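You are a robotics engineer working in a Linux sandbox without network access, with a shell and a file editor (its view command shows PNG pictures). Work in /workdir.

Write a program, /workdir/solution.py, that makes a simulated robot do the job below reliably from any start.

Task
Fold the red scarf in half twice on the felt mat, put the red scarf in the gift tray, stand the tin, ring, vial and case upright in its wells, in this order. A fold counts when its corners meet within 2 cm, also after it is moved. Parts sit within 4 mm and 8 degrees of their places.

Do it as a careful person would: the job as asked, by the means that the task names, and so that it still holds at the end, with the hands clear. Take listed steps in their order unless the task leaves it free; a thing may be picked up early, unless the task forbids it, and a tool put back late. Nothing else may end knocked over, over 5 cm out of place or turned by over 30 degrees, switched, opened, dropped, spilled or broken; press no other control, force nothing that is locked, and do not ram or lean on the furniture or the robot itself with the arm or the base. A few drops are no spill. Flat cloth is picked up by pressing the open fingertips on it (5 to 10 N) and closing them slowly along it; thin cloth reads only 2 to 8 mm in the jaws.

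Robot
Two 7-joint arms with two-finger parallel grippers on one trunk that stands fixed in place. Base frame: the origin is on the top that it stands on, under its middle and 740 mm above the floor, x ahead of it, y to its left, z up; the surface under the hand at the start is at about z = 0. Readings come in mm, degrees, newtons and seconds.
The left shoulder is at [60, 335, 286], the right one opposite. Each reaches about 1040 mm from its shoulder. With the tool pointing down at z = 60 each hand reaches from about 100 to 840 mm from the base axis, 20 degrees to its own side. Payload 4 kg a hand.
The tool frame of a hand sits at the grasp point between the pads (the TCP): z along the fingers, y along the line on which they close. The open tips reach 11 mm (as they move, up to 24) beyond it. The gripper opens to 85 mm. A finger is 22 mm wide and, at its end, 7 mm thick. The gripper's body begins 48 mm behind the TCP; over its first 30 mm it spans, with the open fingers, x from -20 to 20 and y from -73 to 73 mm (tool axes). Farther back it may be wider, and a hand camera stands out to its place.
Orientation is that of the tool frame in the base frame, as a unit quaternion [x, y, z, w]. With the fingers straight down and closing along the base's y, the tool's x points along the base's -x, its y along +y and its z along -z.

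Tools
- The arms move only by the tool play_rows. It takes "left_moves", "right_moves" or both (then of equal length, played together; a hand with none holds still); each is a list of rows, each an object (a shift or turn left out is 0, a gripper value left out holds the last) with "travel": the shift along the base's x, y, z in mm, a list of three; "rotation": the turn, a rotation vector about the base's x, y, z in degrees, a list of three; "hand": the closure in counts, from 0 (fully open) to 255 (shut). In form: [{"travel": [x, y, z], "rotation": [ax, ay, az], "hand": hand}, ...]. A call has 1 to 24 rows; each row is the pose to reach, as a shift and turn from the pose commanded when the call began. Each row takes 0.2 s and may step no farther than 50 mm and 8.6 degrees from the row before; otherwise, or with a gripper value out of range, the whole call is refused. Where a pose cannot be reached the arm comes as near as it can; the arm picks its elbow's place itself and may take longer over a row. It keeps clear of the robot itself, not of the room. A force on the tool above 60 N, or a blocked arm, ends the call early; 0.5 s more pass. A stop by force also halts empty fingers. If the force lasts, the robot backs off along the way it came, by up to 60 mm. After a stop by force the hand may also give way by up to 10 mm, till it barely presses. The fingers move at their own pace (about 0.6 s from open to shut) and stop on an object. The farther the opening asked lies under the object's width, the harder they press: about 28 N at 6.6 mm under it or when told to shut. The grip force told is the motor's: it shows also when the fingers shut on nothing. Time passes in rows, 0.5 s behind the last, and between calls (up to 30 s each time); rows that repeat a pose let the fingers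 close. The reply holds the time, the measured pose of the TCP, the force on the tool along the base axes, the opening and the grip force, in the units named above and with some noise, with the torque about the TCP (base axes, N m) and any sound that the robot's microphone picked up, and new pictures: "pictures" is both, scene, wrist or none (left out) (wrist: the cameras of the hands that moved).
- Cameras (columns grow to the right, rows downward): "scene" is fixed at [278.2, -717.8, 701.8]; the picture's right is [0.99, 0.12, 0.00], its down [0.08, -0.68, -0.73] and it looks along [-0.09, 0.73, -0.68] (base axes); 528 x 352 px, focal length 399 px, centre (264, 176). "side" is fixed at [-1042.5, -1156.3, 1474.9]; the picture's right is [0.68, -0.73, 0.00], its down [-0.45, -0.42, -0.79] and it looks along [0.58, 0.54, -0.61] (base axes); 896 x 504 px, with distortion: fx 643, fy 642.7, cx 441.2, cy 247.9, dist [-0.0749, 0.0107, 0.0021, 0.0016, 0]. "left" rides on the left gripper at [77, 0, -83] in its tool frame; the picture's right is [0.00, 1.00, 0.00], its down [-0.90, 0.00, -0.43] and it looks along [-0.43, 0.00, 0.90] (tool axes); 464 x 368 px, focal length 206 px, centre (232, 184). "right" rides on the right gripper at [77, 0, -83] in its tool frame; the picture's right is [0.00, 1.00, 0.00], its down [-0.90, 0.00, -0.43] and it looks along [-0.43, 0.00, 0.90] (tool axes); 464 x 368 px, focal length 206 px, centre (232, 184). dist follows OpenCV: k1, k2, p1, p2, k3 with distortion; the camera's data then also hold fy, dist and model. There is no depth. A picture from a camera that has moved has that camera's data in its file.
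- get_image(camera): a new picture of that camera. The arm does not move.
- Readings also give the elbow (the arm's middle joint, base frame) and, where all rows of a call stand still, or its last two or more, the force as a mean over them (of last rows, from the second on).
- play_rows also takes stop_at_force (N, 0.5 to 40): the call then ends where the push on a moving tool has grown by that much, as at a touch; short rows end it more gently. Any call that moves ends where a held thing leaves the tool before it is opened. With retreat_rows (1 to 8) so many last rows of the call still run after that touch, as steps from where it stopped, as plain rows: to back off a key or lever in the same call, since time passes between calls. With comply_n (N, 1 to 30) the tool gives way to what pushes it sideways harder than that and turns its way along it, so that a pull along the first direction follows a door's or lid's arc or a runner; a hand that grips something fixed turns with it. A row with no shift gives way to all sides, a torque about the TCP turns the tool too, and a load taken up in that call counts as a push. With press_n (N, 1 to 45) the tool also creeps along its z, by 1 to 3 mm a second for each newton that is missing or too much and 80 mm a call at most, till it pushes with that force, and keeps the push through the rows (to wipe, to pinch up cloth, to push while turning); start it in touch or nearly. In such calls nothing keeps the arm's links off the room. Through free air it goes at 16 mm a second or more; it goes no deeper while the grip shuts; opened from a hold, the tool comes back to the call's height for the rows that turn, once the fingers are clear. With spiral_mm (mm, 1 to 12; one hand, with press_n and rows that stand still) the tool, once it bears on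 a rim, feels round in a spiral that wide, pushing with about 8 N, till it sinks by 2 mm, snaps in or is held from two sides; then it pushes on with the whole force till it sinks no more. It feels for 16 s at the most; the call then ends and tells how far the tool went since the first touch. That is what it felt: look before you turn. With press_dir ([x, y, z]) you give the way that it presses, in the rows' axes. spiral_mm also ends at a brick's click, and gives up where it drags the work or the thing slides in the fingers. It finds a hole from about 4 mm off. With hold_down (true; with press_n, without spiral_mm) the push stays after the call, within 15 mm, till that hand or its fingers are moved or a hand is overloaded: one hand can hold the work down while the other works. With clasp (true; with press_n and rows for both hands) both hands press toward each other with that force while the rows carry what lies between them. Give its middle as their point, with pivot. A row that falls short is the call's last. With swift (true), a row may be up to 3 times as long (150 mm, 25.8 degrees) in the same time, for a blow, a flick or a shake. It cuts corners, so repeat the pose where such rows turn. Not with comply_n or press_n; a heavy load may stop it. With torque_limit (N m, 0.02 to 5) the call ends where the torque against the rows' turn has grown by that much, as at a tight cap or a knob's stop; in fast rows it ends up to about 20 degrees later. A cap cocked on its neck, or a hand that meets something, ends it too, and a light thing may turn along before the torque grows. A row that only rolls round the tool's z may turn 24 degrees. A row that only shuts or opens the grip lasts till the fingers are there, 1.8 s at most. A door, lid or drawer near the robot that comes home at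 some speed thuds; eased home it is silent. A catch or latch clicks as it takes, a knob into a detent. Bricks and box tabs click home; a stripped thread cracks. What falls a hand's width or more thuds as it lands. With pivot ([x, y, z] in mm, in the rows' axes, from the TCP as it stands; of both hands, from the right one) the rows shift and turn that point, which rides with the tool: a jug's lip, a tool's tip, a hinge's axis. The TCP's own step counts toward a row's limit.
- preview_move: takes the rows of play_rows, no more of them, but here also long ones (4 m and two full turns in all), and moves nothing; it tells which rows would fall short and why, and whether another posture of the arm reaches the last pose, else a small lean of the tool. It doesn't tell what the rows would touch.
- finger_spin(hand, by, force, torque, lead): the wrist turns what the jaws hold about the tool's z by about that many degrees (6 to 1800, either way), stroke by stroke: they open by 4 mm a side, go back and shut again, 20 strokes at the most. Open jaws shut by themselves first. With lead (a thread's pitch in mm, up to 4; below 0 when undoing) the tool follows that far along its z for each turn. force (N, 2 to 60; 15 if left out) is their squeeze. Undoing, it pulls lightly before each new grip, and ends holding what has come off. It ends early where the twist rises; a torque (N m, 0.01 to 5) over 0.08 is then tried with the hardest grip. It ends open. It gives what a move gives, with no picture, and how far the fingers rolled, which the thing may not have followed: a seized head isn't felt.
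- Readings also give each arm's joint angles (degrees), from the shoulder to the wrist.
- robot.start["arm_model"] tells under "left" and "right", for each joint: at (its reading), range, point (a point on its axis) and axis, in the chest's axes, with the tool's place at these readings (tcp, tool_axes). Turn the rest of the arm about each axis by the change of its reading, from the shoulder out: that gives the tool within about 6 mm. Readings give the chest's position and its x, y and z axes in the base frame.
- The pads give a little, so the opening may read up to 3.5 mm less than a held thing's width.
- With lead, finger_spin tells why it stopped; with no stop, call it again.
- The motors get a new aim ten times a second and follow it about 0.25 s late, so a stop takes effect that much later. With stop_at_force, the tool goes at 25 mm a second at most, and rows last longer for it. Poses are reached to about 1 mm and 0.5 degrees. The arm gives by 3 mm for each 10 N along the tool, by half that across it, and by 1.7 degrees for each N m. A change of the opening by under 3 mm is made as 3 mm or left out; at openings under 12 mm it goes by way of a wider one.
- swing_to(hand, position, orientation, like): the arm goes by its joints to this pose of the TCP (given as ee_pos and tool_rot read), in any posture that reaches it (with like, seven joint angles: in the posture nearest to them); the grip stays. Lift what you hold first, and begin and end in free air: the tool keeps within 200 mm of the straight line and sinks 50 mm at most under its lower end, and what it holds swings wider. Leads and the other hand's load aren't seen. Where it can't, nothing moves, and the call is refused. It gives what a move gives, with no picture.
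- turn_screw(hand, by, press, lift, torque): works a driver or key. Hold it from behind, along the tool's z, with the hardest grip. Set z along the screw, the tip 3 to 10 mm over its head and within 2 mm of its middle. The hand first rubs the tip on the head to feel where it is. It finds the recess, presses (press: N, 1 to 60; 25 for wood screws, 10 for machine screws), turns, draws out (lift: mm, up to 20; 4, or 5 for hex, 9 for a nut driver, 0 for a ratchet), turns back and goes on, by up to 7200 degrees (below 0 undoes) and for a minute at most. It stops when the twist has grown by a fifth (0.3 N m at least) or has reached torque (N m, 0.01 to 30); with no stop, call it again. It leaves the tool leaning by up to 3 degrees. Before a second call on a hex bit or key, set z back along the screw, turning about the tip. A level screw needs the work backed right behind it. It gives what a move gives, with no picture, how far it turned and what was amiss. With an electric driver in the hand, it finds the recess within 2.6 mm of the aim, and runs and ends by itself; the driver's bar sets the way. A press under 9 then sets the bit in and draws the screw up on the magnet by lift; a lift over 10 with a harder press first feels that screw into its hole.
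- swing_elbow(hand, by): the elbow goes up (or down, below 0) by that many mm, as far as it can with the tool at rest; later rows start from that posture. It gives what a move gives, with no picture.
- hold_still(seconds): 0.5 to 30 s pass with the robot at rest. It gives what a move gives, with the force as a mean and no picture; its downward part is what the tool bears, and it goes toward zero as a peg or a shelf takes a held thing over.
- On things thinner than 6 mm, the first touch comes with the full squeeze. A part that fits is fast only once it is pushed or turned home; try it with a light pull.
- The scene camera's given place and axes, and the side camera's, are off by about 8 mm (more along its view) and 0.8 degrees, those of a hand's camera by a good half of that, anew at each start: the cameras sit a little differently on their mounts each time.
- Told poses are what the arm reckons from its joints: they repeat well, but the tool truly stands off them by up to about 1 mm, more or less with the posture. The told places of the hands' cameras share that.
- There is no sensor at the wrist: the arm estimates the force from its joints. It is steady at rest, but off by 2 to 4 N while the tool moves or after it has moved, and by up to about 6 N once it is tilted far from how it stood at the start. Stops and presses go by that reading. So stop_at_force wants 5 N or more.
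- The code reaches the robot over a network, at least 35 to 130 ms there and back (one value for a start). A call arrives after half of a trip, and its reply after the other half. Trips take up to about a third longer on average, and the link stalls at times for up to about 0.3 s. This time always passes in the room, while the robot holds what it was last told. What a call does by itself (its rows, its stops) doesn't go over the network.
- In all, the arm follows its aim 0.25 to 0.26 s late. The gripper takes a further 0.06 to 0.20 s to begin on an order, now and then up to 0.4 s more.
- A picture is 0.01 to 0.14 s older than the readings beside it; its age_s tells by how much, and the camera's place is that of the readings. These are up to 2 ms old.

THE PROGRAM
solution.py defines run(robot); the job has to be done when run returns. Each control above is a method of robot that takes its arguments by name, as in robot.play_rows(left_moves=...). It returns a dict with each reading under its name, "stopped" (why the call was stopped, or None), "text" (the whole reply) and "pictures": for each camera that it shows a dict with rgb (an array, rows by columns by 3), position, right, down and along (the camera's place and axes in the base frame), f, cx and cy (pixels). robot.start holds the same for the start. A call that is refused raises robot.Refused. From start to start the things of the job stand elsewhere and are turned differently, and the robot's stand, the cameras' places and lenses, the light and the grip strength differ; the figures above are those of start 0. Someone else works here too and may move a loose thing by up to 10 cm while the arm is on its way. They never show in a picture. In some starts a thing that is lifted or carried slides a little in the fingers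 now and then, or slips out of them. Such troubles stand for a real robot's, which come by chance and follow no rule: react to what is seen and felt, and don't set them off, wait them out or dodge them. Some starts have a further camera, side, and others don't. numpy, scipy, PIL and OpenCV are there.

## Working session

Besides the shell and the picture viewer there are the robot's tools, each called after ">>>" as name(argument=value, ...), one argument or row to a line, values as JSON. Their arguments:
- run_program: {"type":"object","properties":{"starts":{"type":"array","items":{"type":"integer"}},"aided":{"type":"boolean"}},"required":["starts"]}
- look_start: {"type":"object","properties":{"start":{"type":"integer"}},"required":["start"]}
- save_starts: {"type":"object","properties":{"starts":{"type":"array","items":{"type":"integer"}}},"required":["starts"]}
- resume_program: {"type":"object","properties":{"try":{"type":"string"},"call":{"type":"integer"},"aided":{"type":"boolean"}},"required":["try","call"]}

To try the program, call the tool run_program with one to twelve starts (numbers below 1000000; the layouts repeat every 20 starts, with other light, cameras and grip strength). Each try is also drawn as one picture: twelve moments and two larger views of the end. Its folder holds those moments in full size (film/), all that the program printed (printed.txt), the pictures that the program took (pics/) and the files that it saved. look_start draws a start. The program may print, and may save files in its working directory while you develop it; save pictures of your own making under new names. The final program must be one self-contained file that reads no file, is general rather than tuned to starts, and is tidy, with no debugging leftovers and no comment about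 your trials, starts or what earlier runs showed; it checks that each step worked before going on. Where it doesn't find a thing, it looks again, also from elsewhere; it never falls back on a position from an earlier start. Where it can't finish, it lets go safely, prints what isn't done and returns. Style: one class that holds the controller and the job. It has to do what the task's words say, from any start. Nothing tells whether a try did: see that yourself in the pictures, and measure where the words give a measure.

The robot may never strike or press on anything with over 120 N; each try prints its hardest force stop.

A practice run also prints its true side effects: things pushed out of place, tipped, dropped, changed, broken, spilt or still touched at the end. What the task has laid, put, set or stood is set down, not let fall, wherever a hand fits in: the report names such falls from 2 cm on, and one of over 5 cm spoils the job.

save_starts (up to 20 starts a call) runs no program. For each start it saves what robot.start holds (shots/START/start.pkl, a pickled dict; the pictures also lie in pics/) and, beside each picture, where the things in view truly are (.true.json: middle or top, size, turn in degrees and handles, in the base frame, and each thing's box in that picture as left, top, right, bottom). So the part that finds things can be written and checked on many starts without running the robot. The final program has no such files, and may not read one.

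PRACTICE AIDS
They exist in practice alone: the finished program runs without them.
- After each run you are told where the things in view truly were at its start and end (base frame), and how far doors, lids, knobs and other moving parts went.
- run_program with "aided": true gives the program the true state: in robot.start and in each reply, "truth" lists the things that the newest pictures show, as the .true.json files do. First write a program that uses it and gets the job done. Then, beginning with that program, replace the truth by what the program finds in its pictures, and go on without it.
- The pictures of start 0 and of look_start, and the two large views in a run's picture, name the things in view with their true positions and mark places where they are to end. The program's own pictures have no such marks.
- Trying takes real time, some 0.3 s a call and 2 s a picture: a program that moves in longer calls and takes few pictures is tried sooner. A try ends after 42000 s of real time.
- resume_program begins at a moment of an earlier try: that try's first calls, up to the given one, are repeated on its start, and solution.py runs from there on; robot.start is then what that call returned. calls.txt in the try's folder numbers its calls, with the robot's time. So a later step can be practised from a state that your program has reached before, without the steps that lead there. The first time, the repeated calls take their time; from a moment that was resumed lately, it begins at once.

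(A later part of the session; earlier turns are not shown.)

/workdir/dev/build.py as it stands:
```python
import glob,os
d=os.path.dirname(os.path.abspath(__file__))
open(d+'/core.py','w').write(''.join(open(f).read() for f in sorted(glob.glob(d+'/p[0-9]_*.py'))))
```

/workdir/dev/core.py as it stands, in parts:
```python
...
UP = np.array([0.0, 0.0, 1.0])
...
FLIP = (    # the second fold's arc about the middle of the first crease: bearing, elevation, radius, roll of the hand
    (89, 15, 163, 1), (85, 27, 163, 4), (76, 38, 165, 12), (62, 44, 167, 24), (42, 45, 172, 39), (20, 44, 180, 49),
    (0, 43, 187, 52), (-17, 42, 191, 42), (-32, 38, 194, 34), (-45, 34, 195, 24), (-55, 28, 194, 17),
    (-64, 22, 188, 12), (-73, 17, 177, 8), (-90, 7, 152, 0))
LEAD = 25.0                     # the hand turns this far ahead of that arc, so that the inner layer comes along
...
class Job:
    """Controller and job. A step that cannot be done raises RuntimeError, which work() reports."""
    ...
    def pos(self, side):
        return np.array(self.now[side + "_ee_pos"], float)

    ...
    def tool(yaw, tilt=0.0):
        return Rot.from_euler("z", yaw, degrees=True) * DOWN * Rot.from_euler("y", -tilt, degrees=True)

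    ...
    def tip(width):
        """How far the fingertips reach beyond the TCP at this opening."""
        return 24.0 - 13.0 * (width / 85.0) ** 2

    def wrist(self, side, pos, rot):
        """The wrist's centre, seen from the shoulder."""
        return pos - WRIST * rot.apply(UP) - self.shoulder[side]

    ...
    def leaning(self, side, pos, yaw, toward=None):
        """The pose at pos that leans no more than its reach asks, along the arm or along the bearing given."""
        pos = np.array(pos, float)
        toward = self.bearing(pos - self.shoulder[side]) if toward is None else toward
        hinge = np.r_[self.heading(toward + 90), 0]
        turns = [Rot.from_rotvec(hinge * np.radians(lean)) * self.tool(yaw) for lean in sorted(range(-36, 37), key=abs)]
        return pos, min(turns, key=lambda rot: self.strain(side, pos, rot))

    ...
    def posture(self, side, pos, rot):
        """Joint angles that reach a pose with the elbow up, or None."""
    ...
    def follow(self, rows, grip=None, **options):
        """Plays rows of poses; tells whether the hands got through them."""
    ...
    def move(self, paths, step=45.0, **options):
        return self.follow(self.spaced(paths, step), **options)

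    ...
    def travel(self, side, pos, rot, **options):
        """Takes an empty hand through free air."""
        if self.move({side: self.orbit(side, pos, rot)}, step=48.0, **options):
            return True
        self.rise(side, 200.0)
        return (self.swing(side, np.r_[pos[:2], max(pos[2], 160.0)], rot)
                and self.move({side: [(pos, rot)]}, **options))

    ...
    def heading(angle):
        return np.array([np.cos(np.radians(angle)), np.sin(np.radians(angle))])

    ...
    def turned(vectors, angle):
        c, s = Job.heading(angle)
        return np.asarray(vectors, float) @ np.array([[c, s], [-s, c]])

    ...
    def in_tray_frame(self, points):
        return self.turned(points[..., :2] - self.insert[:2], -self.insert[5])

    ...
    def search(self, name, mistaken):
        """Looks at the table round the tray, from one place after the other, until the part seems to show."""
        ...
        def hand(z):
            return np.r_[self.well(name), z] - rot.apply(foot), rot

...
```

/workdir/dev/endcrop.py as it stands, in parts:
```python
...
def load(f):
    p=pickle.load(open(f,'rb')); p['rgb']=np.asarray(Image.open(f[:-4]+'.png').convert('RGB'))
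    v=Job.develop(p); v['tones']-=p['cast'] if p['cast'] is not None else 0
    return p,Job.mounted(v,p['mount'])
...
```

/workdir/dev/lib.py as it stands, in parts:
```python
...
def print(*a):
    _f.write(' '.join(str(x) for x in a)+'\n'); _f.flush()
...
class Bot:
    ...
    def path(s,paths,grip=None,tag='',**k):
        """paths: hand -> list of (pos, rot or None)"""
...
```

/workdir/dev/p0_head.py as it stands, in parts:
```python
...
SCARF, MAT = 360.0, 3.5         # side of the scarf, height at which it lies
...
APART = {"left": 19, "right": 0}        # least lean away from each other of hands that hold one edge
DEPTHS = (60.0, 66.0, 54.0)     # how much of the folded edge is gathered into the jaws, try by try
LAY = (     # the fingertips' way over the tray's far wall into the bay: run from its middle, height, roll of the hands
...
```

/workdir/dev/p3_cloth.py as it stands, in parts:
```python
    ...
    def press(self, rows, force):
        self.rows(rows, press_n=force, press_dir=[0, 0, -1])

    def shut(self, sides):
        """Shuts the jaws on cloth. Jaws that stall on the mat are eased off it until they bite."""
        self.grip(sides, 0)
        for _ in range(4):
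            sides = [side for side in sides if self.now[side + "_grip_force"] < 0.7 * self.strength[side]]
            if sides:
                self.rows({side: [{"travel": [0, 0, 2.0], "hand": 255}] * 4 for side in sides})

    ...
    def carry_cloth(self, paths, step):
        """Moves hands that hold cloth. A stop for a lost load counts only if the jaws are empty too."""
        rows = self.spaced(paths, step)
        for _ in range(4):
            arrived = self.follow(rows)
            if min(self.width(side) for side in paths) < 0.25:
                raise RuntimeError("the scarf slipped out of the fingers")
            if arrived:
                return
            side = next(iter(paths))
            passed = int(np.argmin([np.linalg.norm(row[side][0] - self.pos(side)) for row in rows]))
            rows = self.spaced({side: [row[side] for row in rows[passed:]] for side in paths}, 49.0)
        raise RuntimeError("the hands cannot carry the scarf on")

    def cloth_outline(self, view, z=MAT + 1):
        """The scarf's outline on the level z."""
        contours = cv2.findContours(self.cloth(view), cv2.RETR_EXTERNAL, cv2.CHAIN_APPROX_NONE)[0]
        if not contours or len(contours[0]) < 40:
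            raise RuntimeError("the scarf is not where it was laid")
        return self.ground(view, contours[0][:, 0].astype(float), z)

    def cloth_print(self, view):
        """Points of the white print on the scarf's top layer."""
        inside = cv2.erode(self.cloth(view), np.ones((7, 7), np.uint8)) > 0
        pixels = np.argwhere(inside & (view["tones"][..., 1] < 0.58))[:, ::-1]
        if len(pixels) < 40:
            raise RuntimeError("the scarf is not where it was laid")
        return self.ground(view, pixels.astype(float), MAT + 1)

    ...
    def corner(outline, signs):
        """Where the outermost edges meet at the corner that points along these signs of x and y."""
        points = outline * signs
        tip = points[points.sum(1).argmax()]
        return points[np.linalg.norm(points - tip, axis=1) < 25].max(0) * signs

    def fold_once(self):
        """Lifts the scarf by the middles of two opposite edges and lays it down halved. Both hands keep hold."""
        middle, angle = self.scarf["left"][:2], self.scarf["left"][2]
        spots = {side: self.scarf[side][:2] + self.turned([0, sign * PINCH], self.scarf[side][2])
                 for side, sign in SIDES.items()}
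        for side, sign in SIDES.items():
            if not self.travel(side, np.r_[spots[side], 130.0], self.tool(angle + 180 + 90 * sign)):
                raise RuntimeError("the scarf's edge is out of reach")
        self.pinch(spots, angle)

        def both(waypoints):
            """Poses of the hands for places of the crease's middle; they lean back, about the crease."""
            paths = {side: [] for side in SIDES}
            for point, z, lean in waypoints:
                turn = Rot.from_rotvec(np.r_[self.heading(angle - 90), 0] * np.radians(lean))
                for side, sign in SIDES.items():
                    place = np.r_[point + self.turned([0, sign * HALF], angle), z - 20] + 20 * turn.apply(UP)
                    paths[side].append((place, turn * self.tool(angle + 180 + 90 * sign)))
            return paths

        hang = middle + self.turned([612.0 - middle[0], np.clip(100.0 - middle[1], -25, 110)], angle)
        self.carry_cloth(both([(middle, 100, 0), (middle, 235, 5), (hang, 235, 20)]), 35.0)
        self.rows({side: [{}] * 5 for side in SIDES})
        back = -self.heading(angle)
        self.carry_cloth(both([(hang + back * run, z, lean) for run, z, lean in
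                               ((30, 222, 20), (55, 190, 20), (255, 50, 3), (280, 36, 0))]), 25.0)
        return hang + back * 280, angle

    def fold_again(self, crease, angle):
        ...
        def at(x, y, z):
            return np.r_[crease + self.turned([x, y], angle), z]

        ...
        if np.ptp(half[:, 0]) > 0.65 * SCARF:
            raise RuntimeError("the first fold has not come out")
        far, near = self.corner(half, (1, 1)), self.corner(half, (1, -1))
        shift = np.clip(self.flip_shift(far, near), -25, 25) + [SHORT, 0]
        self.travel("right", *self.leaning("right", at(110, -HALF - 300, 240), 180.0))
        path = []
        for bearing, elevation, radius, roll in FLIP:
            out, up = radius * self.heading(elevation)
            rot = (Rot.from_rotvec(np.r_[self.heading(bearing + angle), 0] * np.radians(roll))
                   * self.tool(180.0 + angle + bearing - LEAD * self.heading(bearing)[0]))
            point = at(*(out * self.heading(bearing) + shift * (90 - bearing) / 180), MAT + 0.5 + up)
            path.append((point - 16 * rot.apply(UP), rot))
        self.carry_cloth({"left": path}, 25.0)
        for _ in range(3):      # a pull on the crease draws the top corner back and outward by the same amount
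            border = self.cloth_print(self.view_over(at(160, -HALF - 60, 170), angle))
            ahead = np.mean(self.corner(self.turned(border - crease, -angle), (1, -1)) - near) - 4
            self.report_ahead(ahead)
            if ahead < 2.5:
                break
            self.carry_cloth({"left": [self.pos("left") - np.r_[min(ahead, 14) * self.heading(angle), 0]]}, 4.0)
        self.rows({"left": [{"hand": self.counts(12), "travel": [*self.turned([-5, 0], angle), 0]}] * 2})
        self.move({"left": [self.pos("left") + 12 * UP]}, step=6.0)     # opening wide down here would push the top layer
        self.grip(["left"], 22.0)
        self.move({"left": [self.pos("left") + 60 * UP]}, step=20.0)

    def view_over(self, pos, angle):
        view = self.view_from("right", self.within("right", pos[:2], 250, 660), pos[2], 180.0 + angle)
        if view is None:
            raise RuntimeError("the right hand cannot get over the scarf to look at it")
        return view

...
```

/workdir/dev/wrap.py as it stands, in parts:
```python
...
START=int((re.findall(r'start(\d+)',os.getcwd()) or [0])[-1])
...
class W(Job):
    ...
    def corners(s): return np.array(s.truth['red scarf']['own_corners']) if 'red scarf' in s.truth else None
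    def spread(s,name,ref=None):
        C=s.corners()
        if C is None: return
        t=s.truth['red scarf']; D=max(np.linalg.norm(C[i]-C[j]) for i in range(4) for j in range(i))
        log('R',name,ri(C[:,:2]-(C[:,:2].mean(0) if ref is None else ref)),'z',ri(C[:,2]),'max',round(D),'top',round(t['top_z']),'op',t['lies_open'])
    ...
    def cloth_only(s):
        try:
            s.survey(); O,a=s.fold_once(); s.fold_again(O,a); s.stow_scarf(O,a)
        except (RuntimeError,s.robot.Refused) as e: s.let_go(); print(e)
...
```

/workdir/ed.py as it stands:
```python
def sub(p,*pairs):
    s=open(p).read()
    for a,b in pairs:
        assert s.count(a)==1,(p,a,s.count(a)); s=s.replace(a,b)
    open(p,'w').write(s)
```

View /workdir/t1.png

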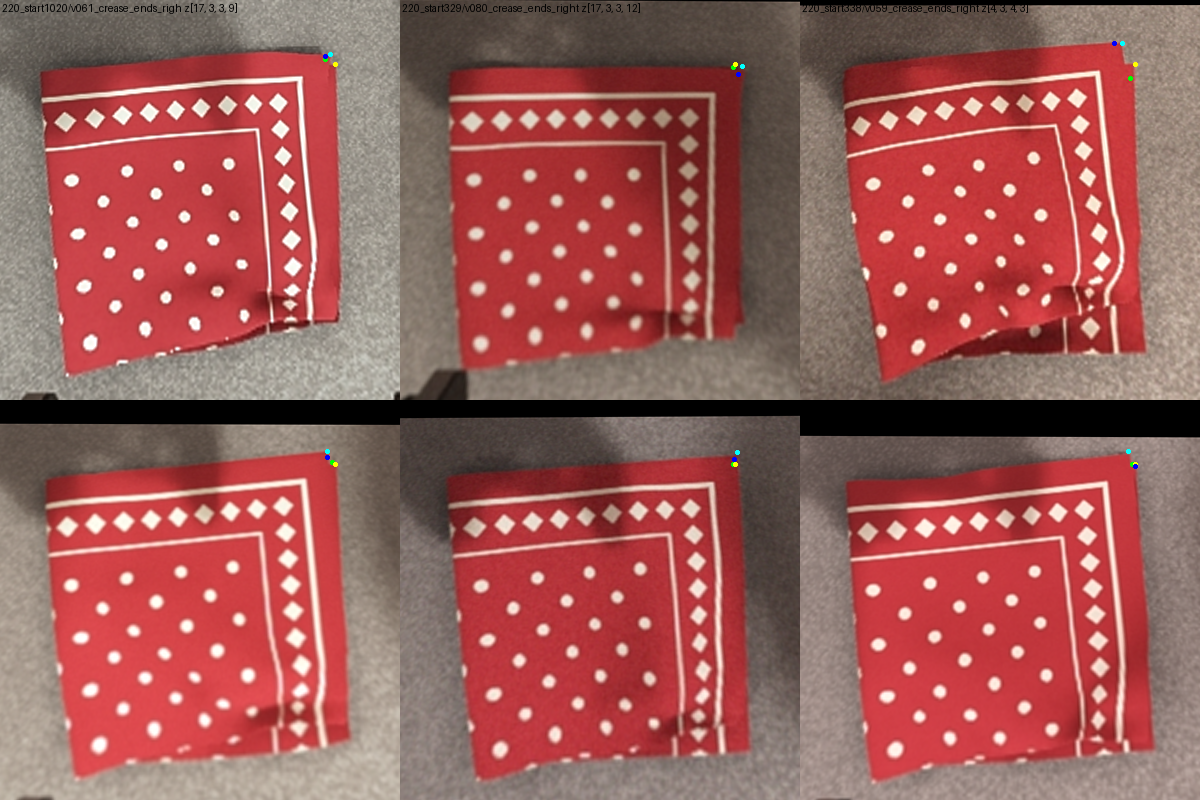

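```bash
cd /workdir; cat > stand.py <<'E'
import sys,glob,re,json,numpy as np
R=[]
for r in sys.argv[1:]:
  for f in sorted(glob.glob(f'runs/{r}_start*/log.txt')):
    st=int(re.findall(r'start(\d+)',f)[0]); s=None; L=None; F=None; sh=None; w=None; T=None
    for l in open(f):
        if l.startswith('R var'): s=float(l.split()[2])
        if l.startswith('R seen'): sh=l.split()[-1]
        if l.startswith('R pinch'): w=l[8:].split(' g')[0]
        m=re.search(r' S(\[\[.*?\]\]) top(\d+)',l)
        if m and ' fold_once ' in l: L=np.array(json.loads(m.group(1))); ly=re.search(r' l\[([^\]]*)\]',l).group(1)
        m=re.search(r'^R (flip|tray).*?(\[\[.*?\]\]) z (\S+) max (\d+)',l)
        if m and m.group(1)=='flip' and F is None: F=json.loads(m.group(3))
        if m and m.group(1)=='tray': T=json.loads(m.group(3))
    if F: R.append((F[0],f'{r}_{st} L{st%20} s{s:.0f} w{w} lay z{L[:,2].tolist()} d{(L[0]-L[3])[:2].tolist()} hand[{ly}] sh{sh} flip{F} tray{T}'.replace(', ',',')))
R.sort(key=lambda r:-r[0])
for r in R[:16]+R[-8:]: print(r[1])
print(len(R))
E
python3 stand.py 215 216 217 218 220; python3 - <<'E'
import pickle,glob
p=pickle.load(open(sorted(glob.glob('/workdir/runs/220_start329/v*.pkl'))[-1],'rb'))
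for k,v in p['truth'].items():
    if any(x in k for x in ('mat','shirt','wicker basket')): print(k,{a:b for a,b in v.items() if a in('centre','top','size','yaw')})
E
```

```text
215_258 L18 s18 w[1.6,1.6] lay z[3,3,4,4] d[0,4] hand[309.1,489.7,35.6] sh[11.1,0.7] flip[17,3,3,4] tray[18,4,5,5]
215_259 L19 s28 w[1.7,1.7] lay z[3,3,4,9] d[-12,7] hand[309.7,261.7,35.4] sh[10.5,6.8] flip[17,3,4,4] tray[18,4,5,5]
220_1020 L0 s19 w[1.6,1.6] lay z[3,3,4,4] d[0,1] hand[331.8,490.6,35.9] sh[10.4,-16.9] flip[17,3,3,9] tray[17,4,4,11]
220_329 L9 s17 w[1.8,1.8] lay z[3,3,3,4] d[2,-1] hand[331.7,175.0,36.2] sh[0.7,-7.1] flip[17,3,3,12] tray[15,4,5,12]
217_299 L19 s26 wd [[-157,181],[-165,-179],[164,-181],[157,179]] z [3,3,3,3] max 484 top 21 op 0.92
 lay z[3,3,6,4] d[1,-1] hand[329.2,261.4,35.9] sh[15.6,-11.4] flip[14,3,5,10] tray[17,5,6,12]
218_290 L10 s18 w[1.6,1.6] lay z[3,3,3,4] d[-2,-2] hand[315.4,490.8,35.9] sh[5.2,-14.6] flip[13,3,3,7] tray[13,4,5,7]
216_273 L13 s27 w[1.6,1.6] lay z[3,3,4,8] d[-3,0] hand[309.4,261.7,36.0] sh[8.1,-11.7] flip[12,3,4,4] tray[15,4,5,5]
215_256 L16 s22 w[1.5,1.5] lay z[3,4,5,4] d[-6,6] hand[310.4,439.8,35.7] sh[11.3,2.3] flip[11,4,5,7] tray[28,4,9,15]
216_272 L12 s17 w[1.7,1.7] lay z[3,21,10,3] d[-1,6] hand[309.2,262.3,35.8] sh[2.8,-4.8] flip[11,6,15,11] tray[27,19,4,19]
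218_301 L1 s24 w[1.7,1.7] lay z[9,3,14,5] d[11,1] hand[315.7,490.1,36.6] sh[3.8,-1.9] flip[10,3,9,13] tray[11,4,10,13]
215_248 L8 s28 w[1.6,1.6] lay z[3,10,12,3] d[-3,3] hand[309.1,490.3,35.8] sh[9.7,2.1] flip[8,5,5,9] tray[12,13,13,10]
217_293 L13 s22 wd [[-165,181],[-165,-179],[165,-181],[165,179]] z [3,3,3,3] max 490 top 18 op 0.92
 lay z[3,3,4,3] d[-2,2] hand[330.0,261.7,36.2] sh[9.8,-10.5] flip[8,3,4,7] tray[11,9,9,11]
220_1029 L9 s24 w[1.8,1.8] lay z[3,3,4,3] d[-2,2] hand[330.8,173.6,36.2] sh[11.5,-8.8] flip[8,3,3,8] tray[6,4,5,5]
220_1031 L11 s34 w[1.6,1.6] lay z[7,3,4,7] d[0,1] hand[332.2,261.6,36.3] sh[11.5,-8.3] flip[7,3,4,8] tray[11,4,5,10]
216_267 L7 s28 w[1.6,1.6] lay z[15,3,3,15] d[-1,4] hand[310.6,490.9,36.5] sh[9.5,-5.0] flip[6,3,3,5] tray[9,4,4,8]
217_294 L14 s20 wd [[-160,182],[-162,-178],[158,-182],[164,178]] z [3,3,3,3] max 484 top 21 op 0.92
 lay z[3,3,4,3] d[-10,6] hand[330.2,262.7,36.1] sh[10.2,-6.7] flip[6,3,4,6] tray[10,5,5,9]
220_1026 L6 s34 w[1.6,1.6] lay z[3,3,4,3] d[-2,1] hand[331.8,225.8,36.2] sh[10.7,-11.2] flip[4,3,4,4] tray[6,4,5,5]
220_1028 L8 s25 w[1.4,1.4] lay z[3,3,4,6] d[-5,3] hand[331.7,490.6,36.3] sh[11.9,-12.2] flip[4,3,4,3] tray[5,4,5,5]
220_332 L12 s18 w[1.7,1.7] lay z[3,5,5,3] d[-4,3] hand[331.6,262.2,35.5] sh[11.3,-8.1] flip[4,3,3,4] tray[5,4,5,5]
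220_335 L15 s21 w[1.6,1.6] lay z[3,4,5,4] d[-2,2] hand[331.3,262.5,36.4] sh[6.1,-11.4] flip[4,3,4,4] tray[5,4,5,5]
220_338 L18 s29 w[1.5,1.5] lay z[3,3,3,4] d[-3,-2] hand[332.5,491.3,35.8] sh[5.2,-11.2] flip[4,3,4,3] tray[11,4,5,9]
220_339 L19 s27 w[1.6,1.6] lay z[3,3,4,4] d[-1,1] hand[331.8,262.4,36.2] sh[10.1,-9.2] flip[4,3,4,4] tray[5,4,5,5]
215_255 L15 s20 w[1.6,1.6] lay z[3,11,4,4] d[-3,1] hand[310.6,261.6,35.2] sh[2.4,-0.7] flip[3,3,3,4] tray[4,4,5,5]
218_296 L16 s26 w[1.6,1.6] lay z[3,3,3,4] d[-2,0] hand[328.7,438.2,36.6] sh[4.0,-14.7] flip[3,3,3,4] tray[14,4,5,12]
59
felt mat_top {'top': [410.0, -77.0, 3.0], 'size': [580.0, 540.0], 'yaw': 90.0}
small wicker basket {'centre': [462.0, -536.0, 20.0], 'size': [320.0, 170.0, 40.0], 'yaw': -96.0}
folded teal t-shirt {'centre': [305.0, 322.0, 10.0], 'size': [189.0, 229.0, 21.0], 'yaw': -91.0}
teal t-shirt {'centre': [598.0, 402.0, 40.0]}
wicker basket {'centre': [595.0, 393.0, 45.0], 'size': [330.0, 250.0, 90.0], 'yaw': -90.0}
```

```bash
cd /workdir; cat > /tmp/fl.py <<'E'
import sys,pickle,glob,time; sys.path.insert(0,'/workdir/dev')
from core import *
class R: start=pickle.load(open(sorted(glob.glob('/workdir/shots/9/start.pkl')+glob.glob('/workdir/shots/*/start.pkl'))[0],'rb'))
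j=Job(R); print(j.model['left']['range'].tolist())
for cy in (13,28,63,100):
    out=[]
    for b,e,r,roll in FLIP[3:10]:
        o,u=r*j.heading(e)
        for less in range(0,30,2):
            rot=Rot.from_rotvec(np.r_[j.heading(b),0]*np.radians(roll-less))*j.tool(180+b-LEAD*j.heading(b)[0])
            p=np.r_[np.array([332,cy])+o*j.heading(b)+np.array([19,-11])*(90-b)/180,4+u]-16*rot.apply(UP)
            t=time.time(); q=j.posture('left',p,rot)
            if q is not None: break
        out.append(f'{b}: -{less} j6={q[5]:.0f} j3={q[2]:.0f} d={np.linalg.norm(j.wrist("left",p,rot)):.0f}')
    print(cy,out,time.time()-t)
E
python3 /tmp/fl.py
```

```text
[[-175.0, 175.0], [-126.0, 126.0], [-175.0, 175.0], [2.0, 145.0], [-175.0, 175.0], [-117.0, 117.0], [-175.0, 175.0]]
13 ['62: -0 j6=77 j3=-0 d=542', '42: -0 j6=103 j3=1 d=645', '20: -4 j6=114 j3=4 d=692', '0: -4 j6=114 j3=6 d=705', '-17: -0 j6=99 j3=5 d=680', '-32: -0 j6=85 j3=5 d=653', '-45: -0 j6=72 j3=4 d=628'] 0.004662513732910156
28 ['62: -0 j6=76 j3=0 d=534', '42: -0 j6=101 j3=2 d=636', '20: -2 j6=114 j3=4 d=687', '0: -0 j6=115 j3=6 d=703', '-17: -0 j6=97 j3=5 d=667', '-32: -0 j6=82 j3=5 d=640', '-45: -0 j6=70 j3=4 d=615'] 0.004737138748168945
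63 ['62: -0 j6=74 j3=0 d=518', '42: -0 j6=98 j3=2 d=616', '20: -0 j6=110 j3=4 d=669', '0: -0 j6=108 j3=6 d=676', '-17: -0 j6=91 j3=5 d=638', '-32: -0 j6=77 j3=5 d=610', '-45: -0 j6=65 j3=4 d=586'] 0.00427699089050293
100 ['62: -0 j6=73 j3=0 d=503', '42: -0 j6=94 j3=2 d=596', '20: -0 j6=105 j3=4 d=644', '0: -0 j6=102 j3=5 d=647', '-17: -0 j6=86 j3=5 d=608', '-32: -0 j6=72 j3=6 d=580', '-45: -0 j6=61 j3=5 d=556'] 0.004649639129638672
```

```bash
cd /workdir; python3 - <<'E'
import sys; sys.path[:0]=['/workdir','/workdir/dev']
from ed import sub
sub('dev/p0_head.py',("DEPTHS = (60.0, 66.0, 54.0)","DEPTHS = (48.0, 56.0, 64.0)"))
sub('dev/p3_cloth.py',
('''            rot = (Rot.from_rotvec(np.r_[self.heading(bearing + angle), 0] * np.radians(roll))
                   * self.tool(180.0 + angle + bearing - LEAD * self.heading(bearing)[0]))
            point = at(*(out * self.heading(bearing) + shift * (90 - bearing) / 180), MAT + 0.5 + up)
            path.append((point - 16 * rot.apply(UP), rot))
''','''            point = at(*(out * self.heading(bearing) + shift * (90 - bearing) / 180), MAT + 0.5 + up)
            for share in np.linspace(1, 0.75, 6):       # as much of the roll as the wrist can bend for
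                rot = (Rot.from_rotvec(np.r_[self.heading(bearing + angle), 0] * np.radians(share * roll))
                       * self.tool(180.0 + angle + bearing - LEAD * self.heading(bearing)[0]))
                joints = self.posture("left", point - 16 * rot.apply(UP), rot)
                if joints is not None and abs(joints[5]) < 112:
                    break
            path.append((point - 16 * rot.apply(UP), rot))
'''),
("-25, 110)]","-25, 120)]"),
('''        for _ in range(4):
            arrived = self.follow(rows)''','''        for skipped in range(4):
            arrived = self.follow(rows)'''),
('''            passed = int(np.argmin([np.linalg.norm(row[side][0] - self.pos(side)) for row in rows]))
''','''            passed = int(np.argmin([np.linalg.norm(row[side][0] - self.pos(side)) for row in rows]))
            passed = min(passed + skipped, len(rows) - 1)
'''))
E
python3 dev/build.py
cat > dev/exp30.py <<'E'
from wrap import *
class X(W):
    def gaps(s,tag):
        c=s.spot
        v=s.view_over(np.r_[c+[-62,6],105.],0.)
        out=s.corner(s.in_tray_frame(s.cloth_outline(v,6.)),(1,-1)); pr=s.corner(s.in_tray_frame(s.cloth_print(v)),(1,-1))
        s.spread(f'{tag} g{out[0]-pr[0]:.0f},{pr[1]-out[1]:.0f}',s.ref)
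        return s.insert[:2]+s.turned(pr,s.insert[5])
    def drag(s,place,by):
        force=(5.,9.)[START%2]
        _,rot=s.leaning('right',np.r_[place,MAT+s.tip(14)],90.+s.insert[5])
        path=[(np.r_[place,z]-s.tip(14)*rot.apply(UP),rot) for z in (50,22,9)]
        s.travel('right',*path[0],grip=14.); s.move({'right':path[1:]},step=12.)
        s.press({'right':[{}]*4+[{'travel':[by*f,by*f,0]} for f in (.2,.4,.6,.8,1,1,1)]},force)
        s.move({'right':[s.pos('right')+40*UP]},step=15.)
    def pat(s,place):
        s.ref=s.corners()[2,:2]; s.spot=place+[24,-20]; inset=((-12,12),(-35,35))[START//2%2]
        p=s.gaps('laid')
        for k,by in enumerate((10,-10,-10,10) if START//4%2 else (-10,10,10,-10)):
            s.drag(p+inset-by/2*np.ones(2),by); p=s.gaps(f'd{by:+d}')
E
cat > solution.py <<'E'
import sys; sys.path.insert(0,'/workdir/dev')
from exp30 import *
def run(robot): X(robot).cloth_only()
E
```

```text
(no output)
```

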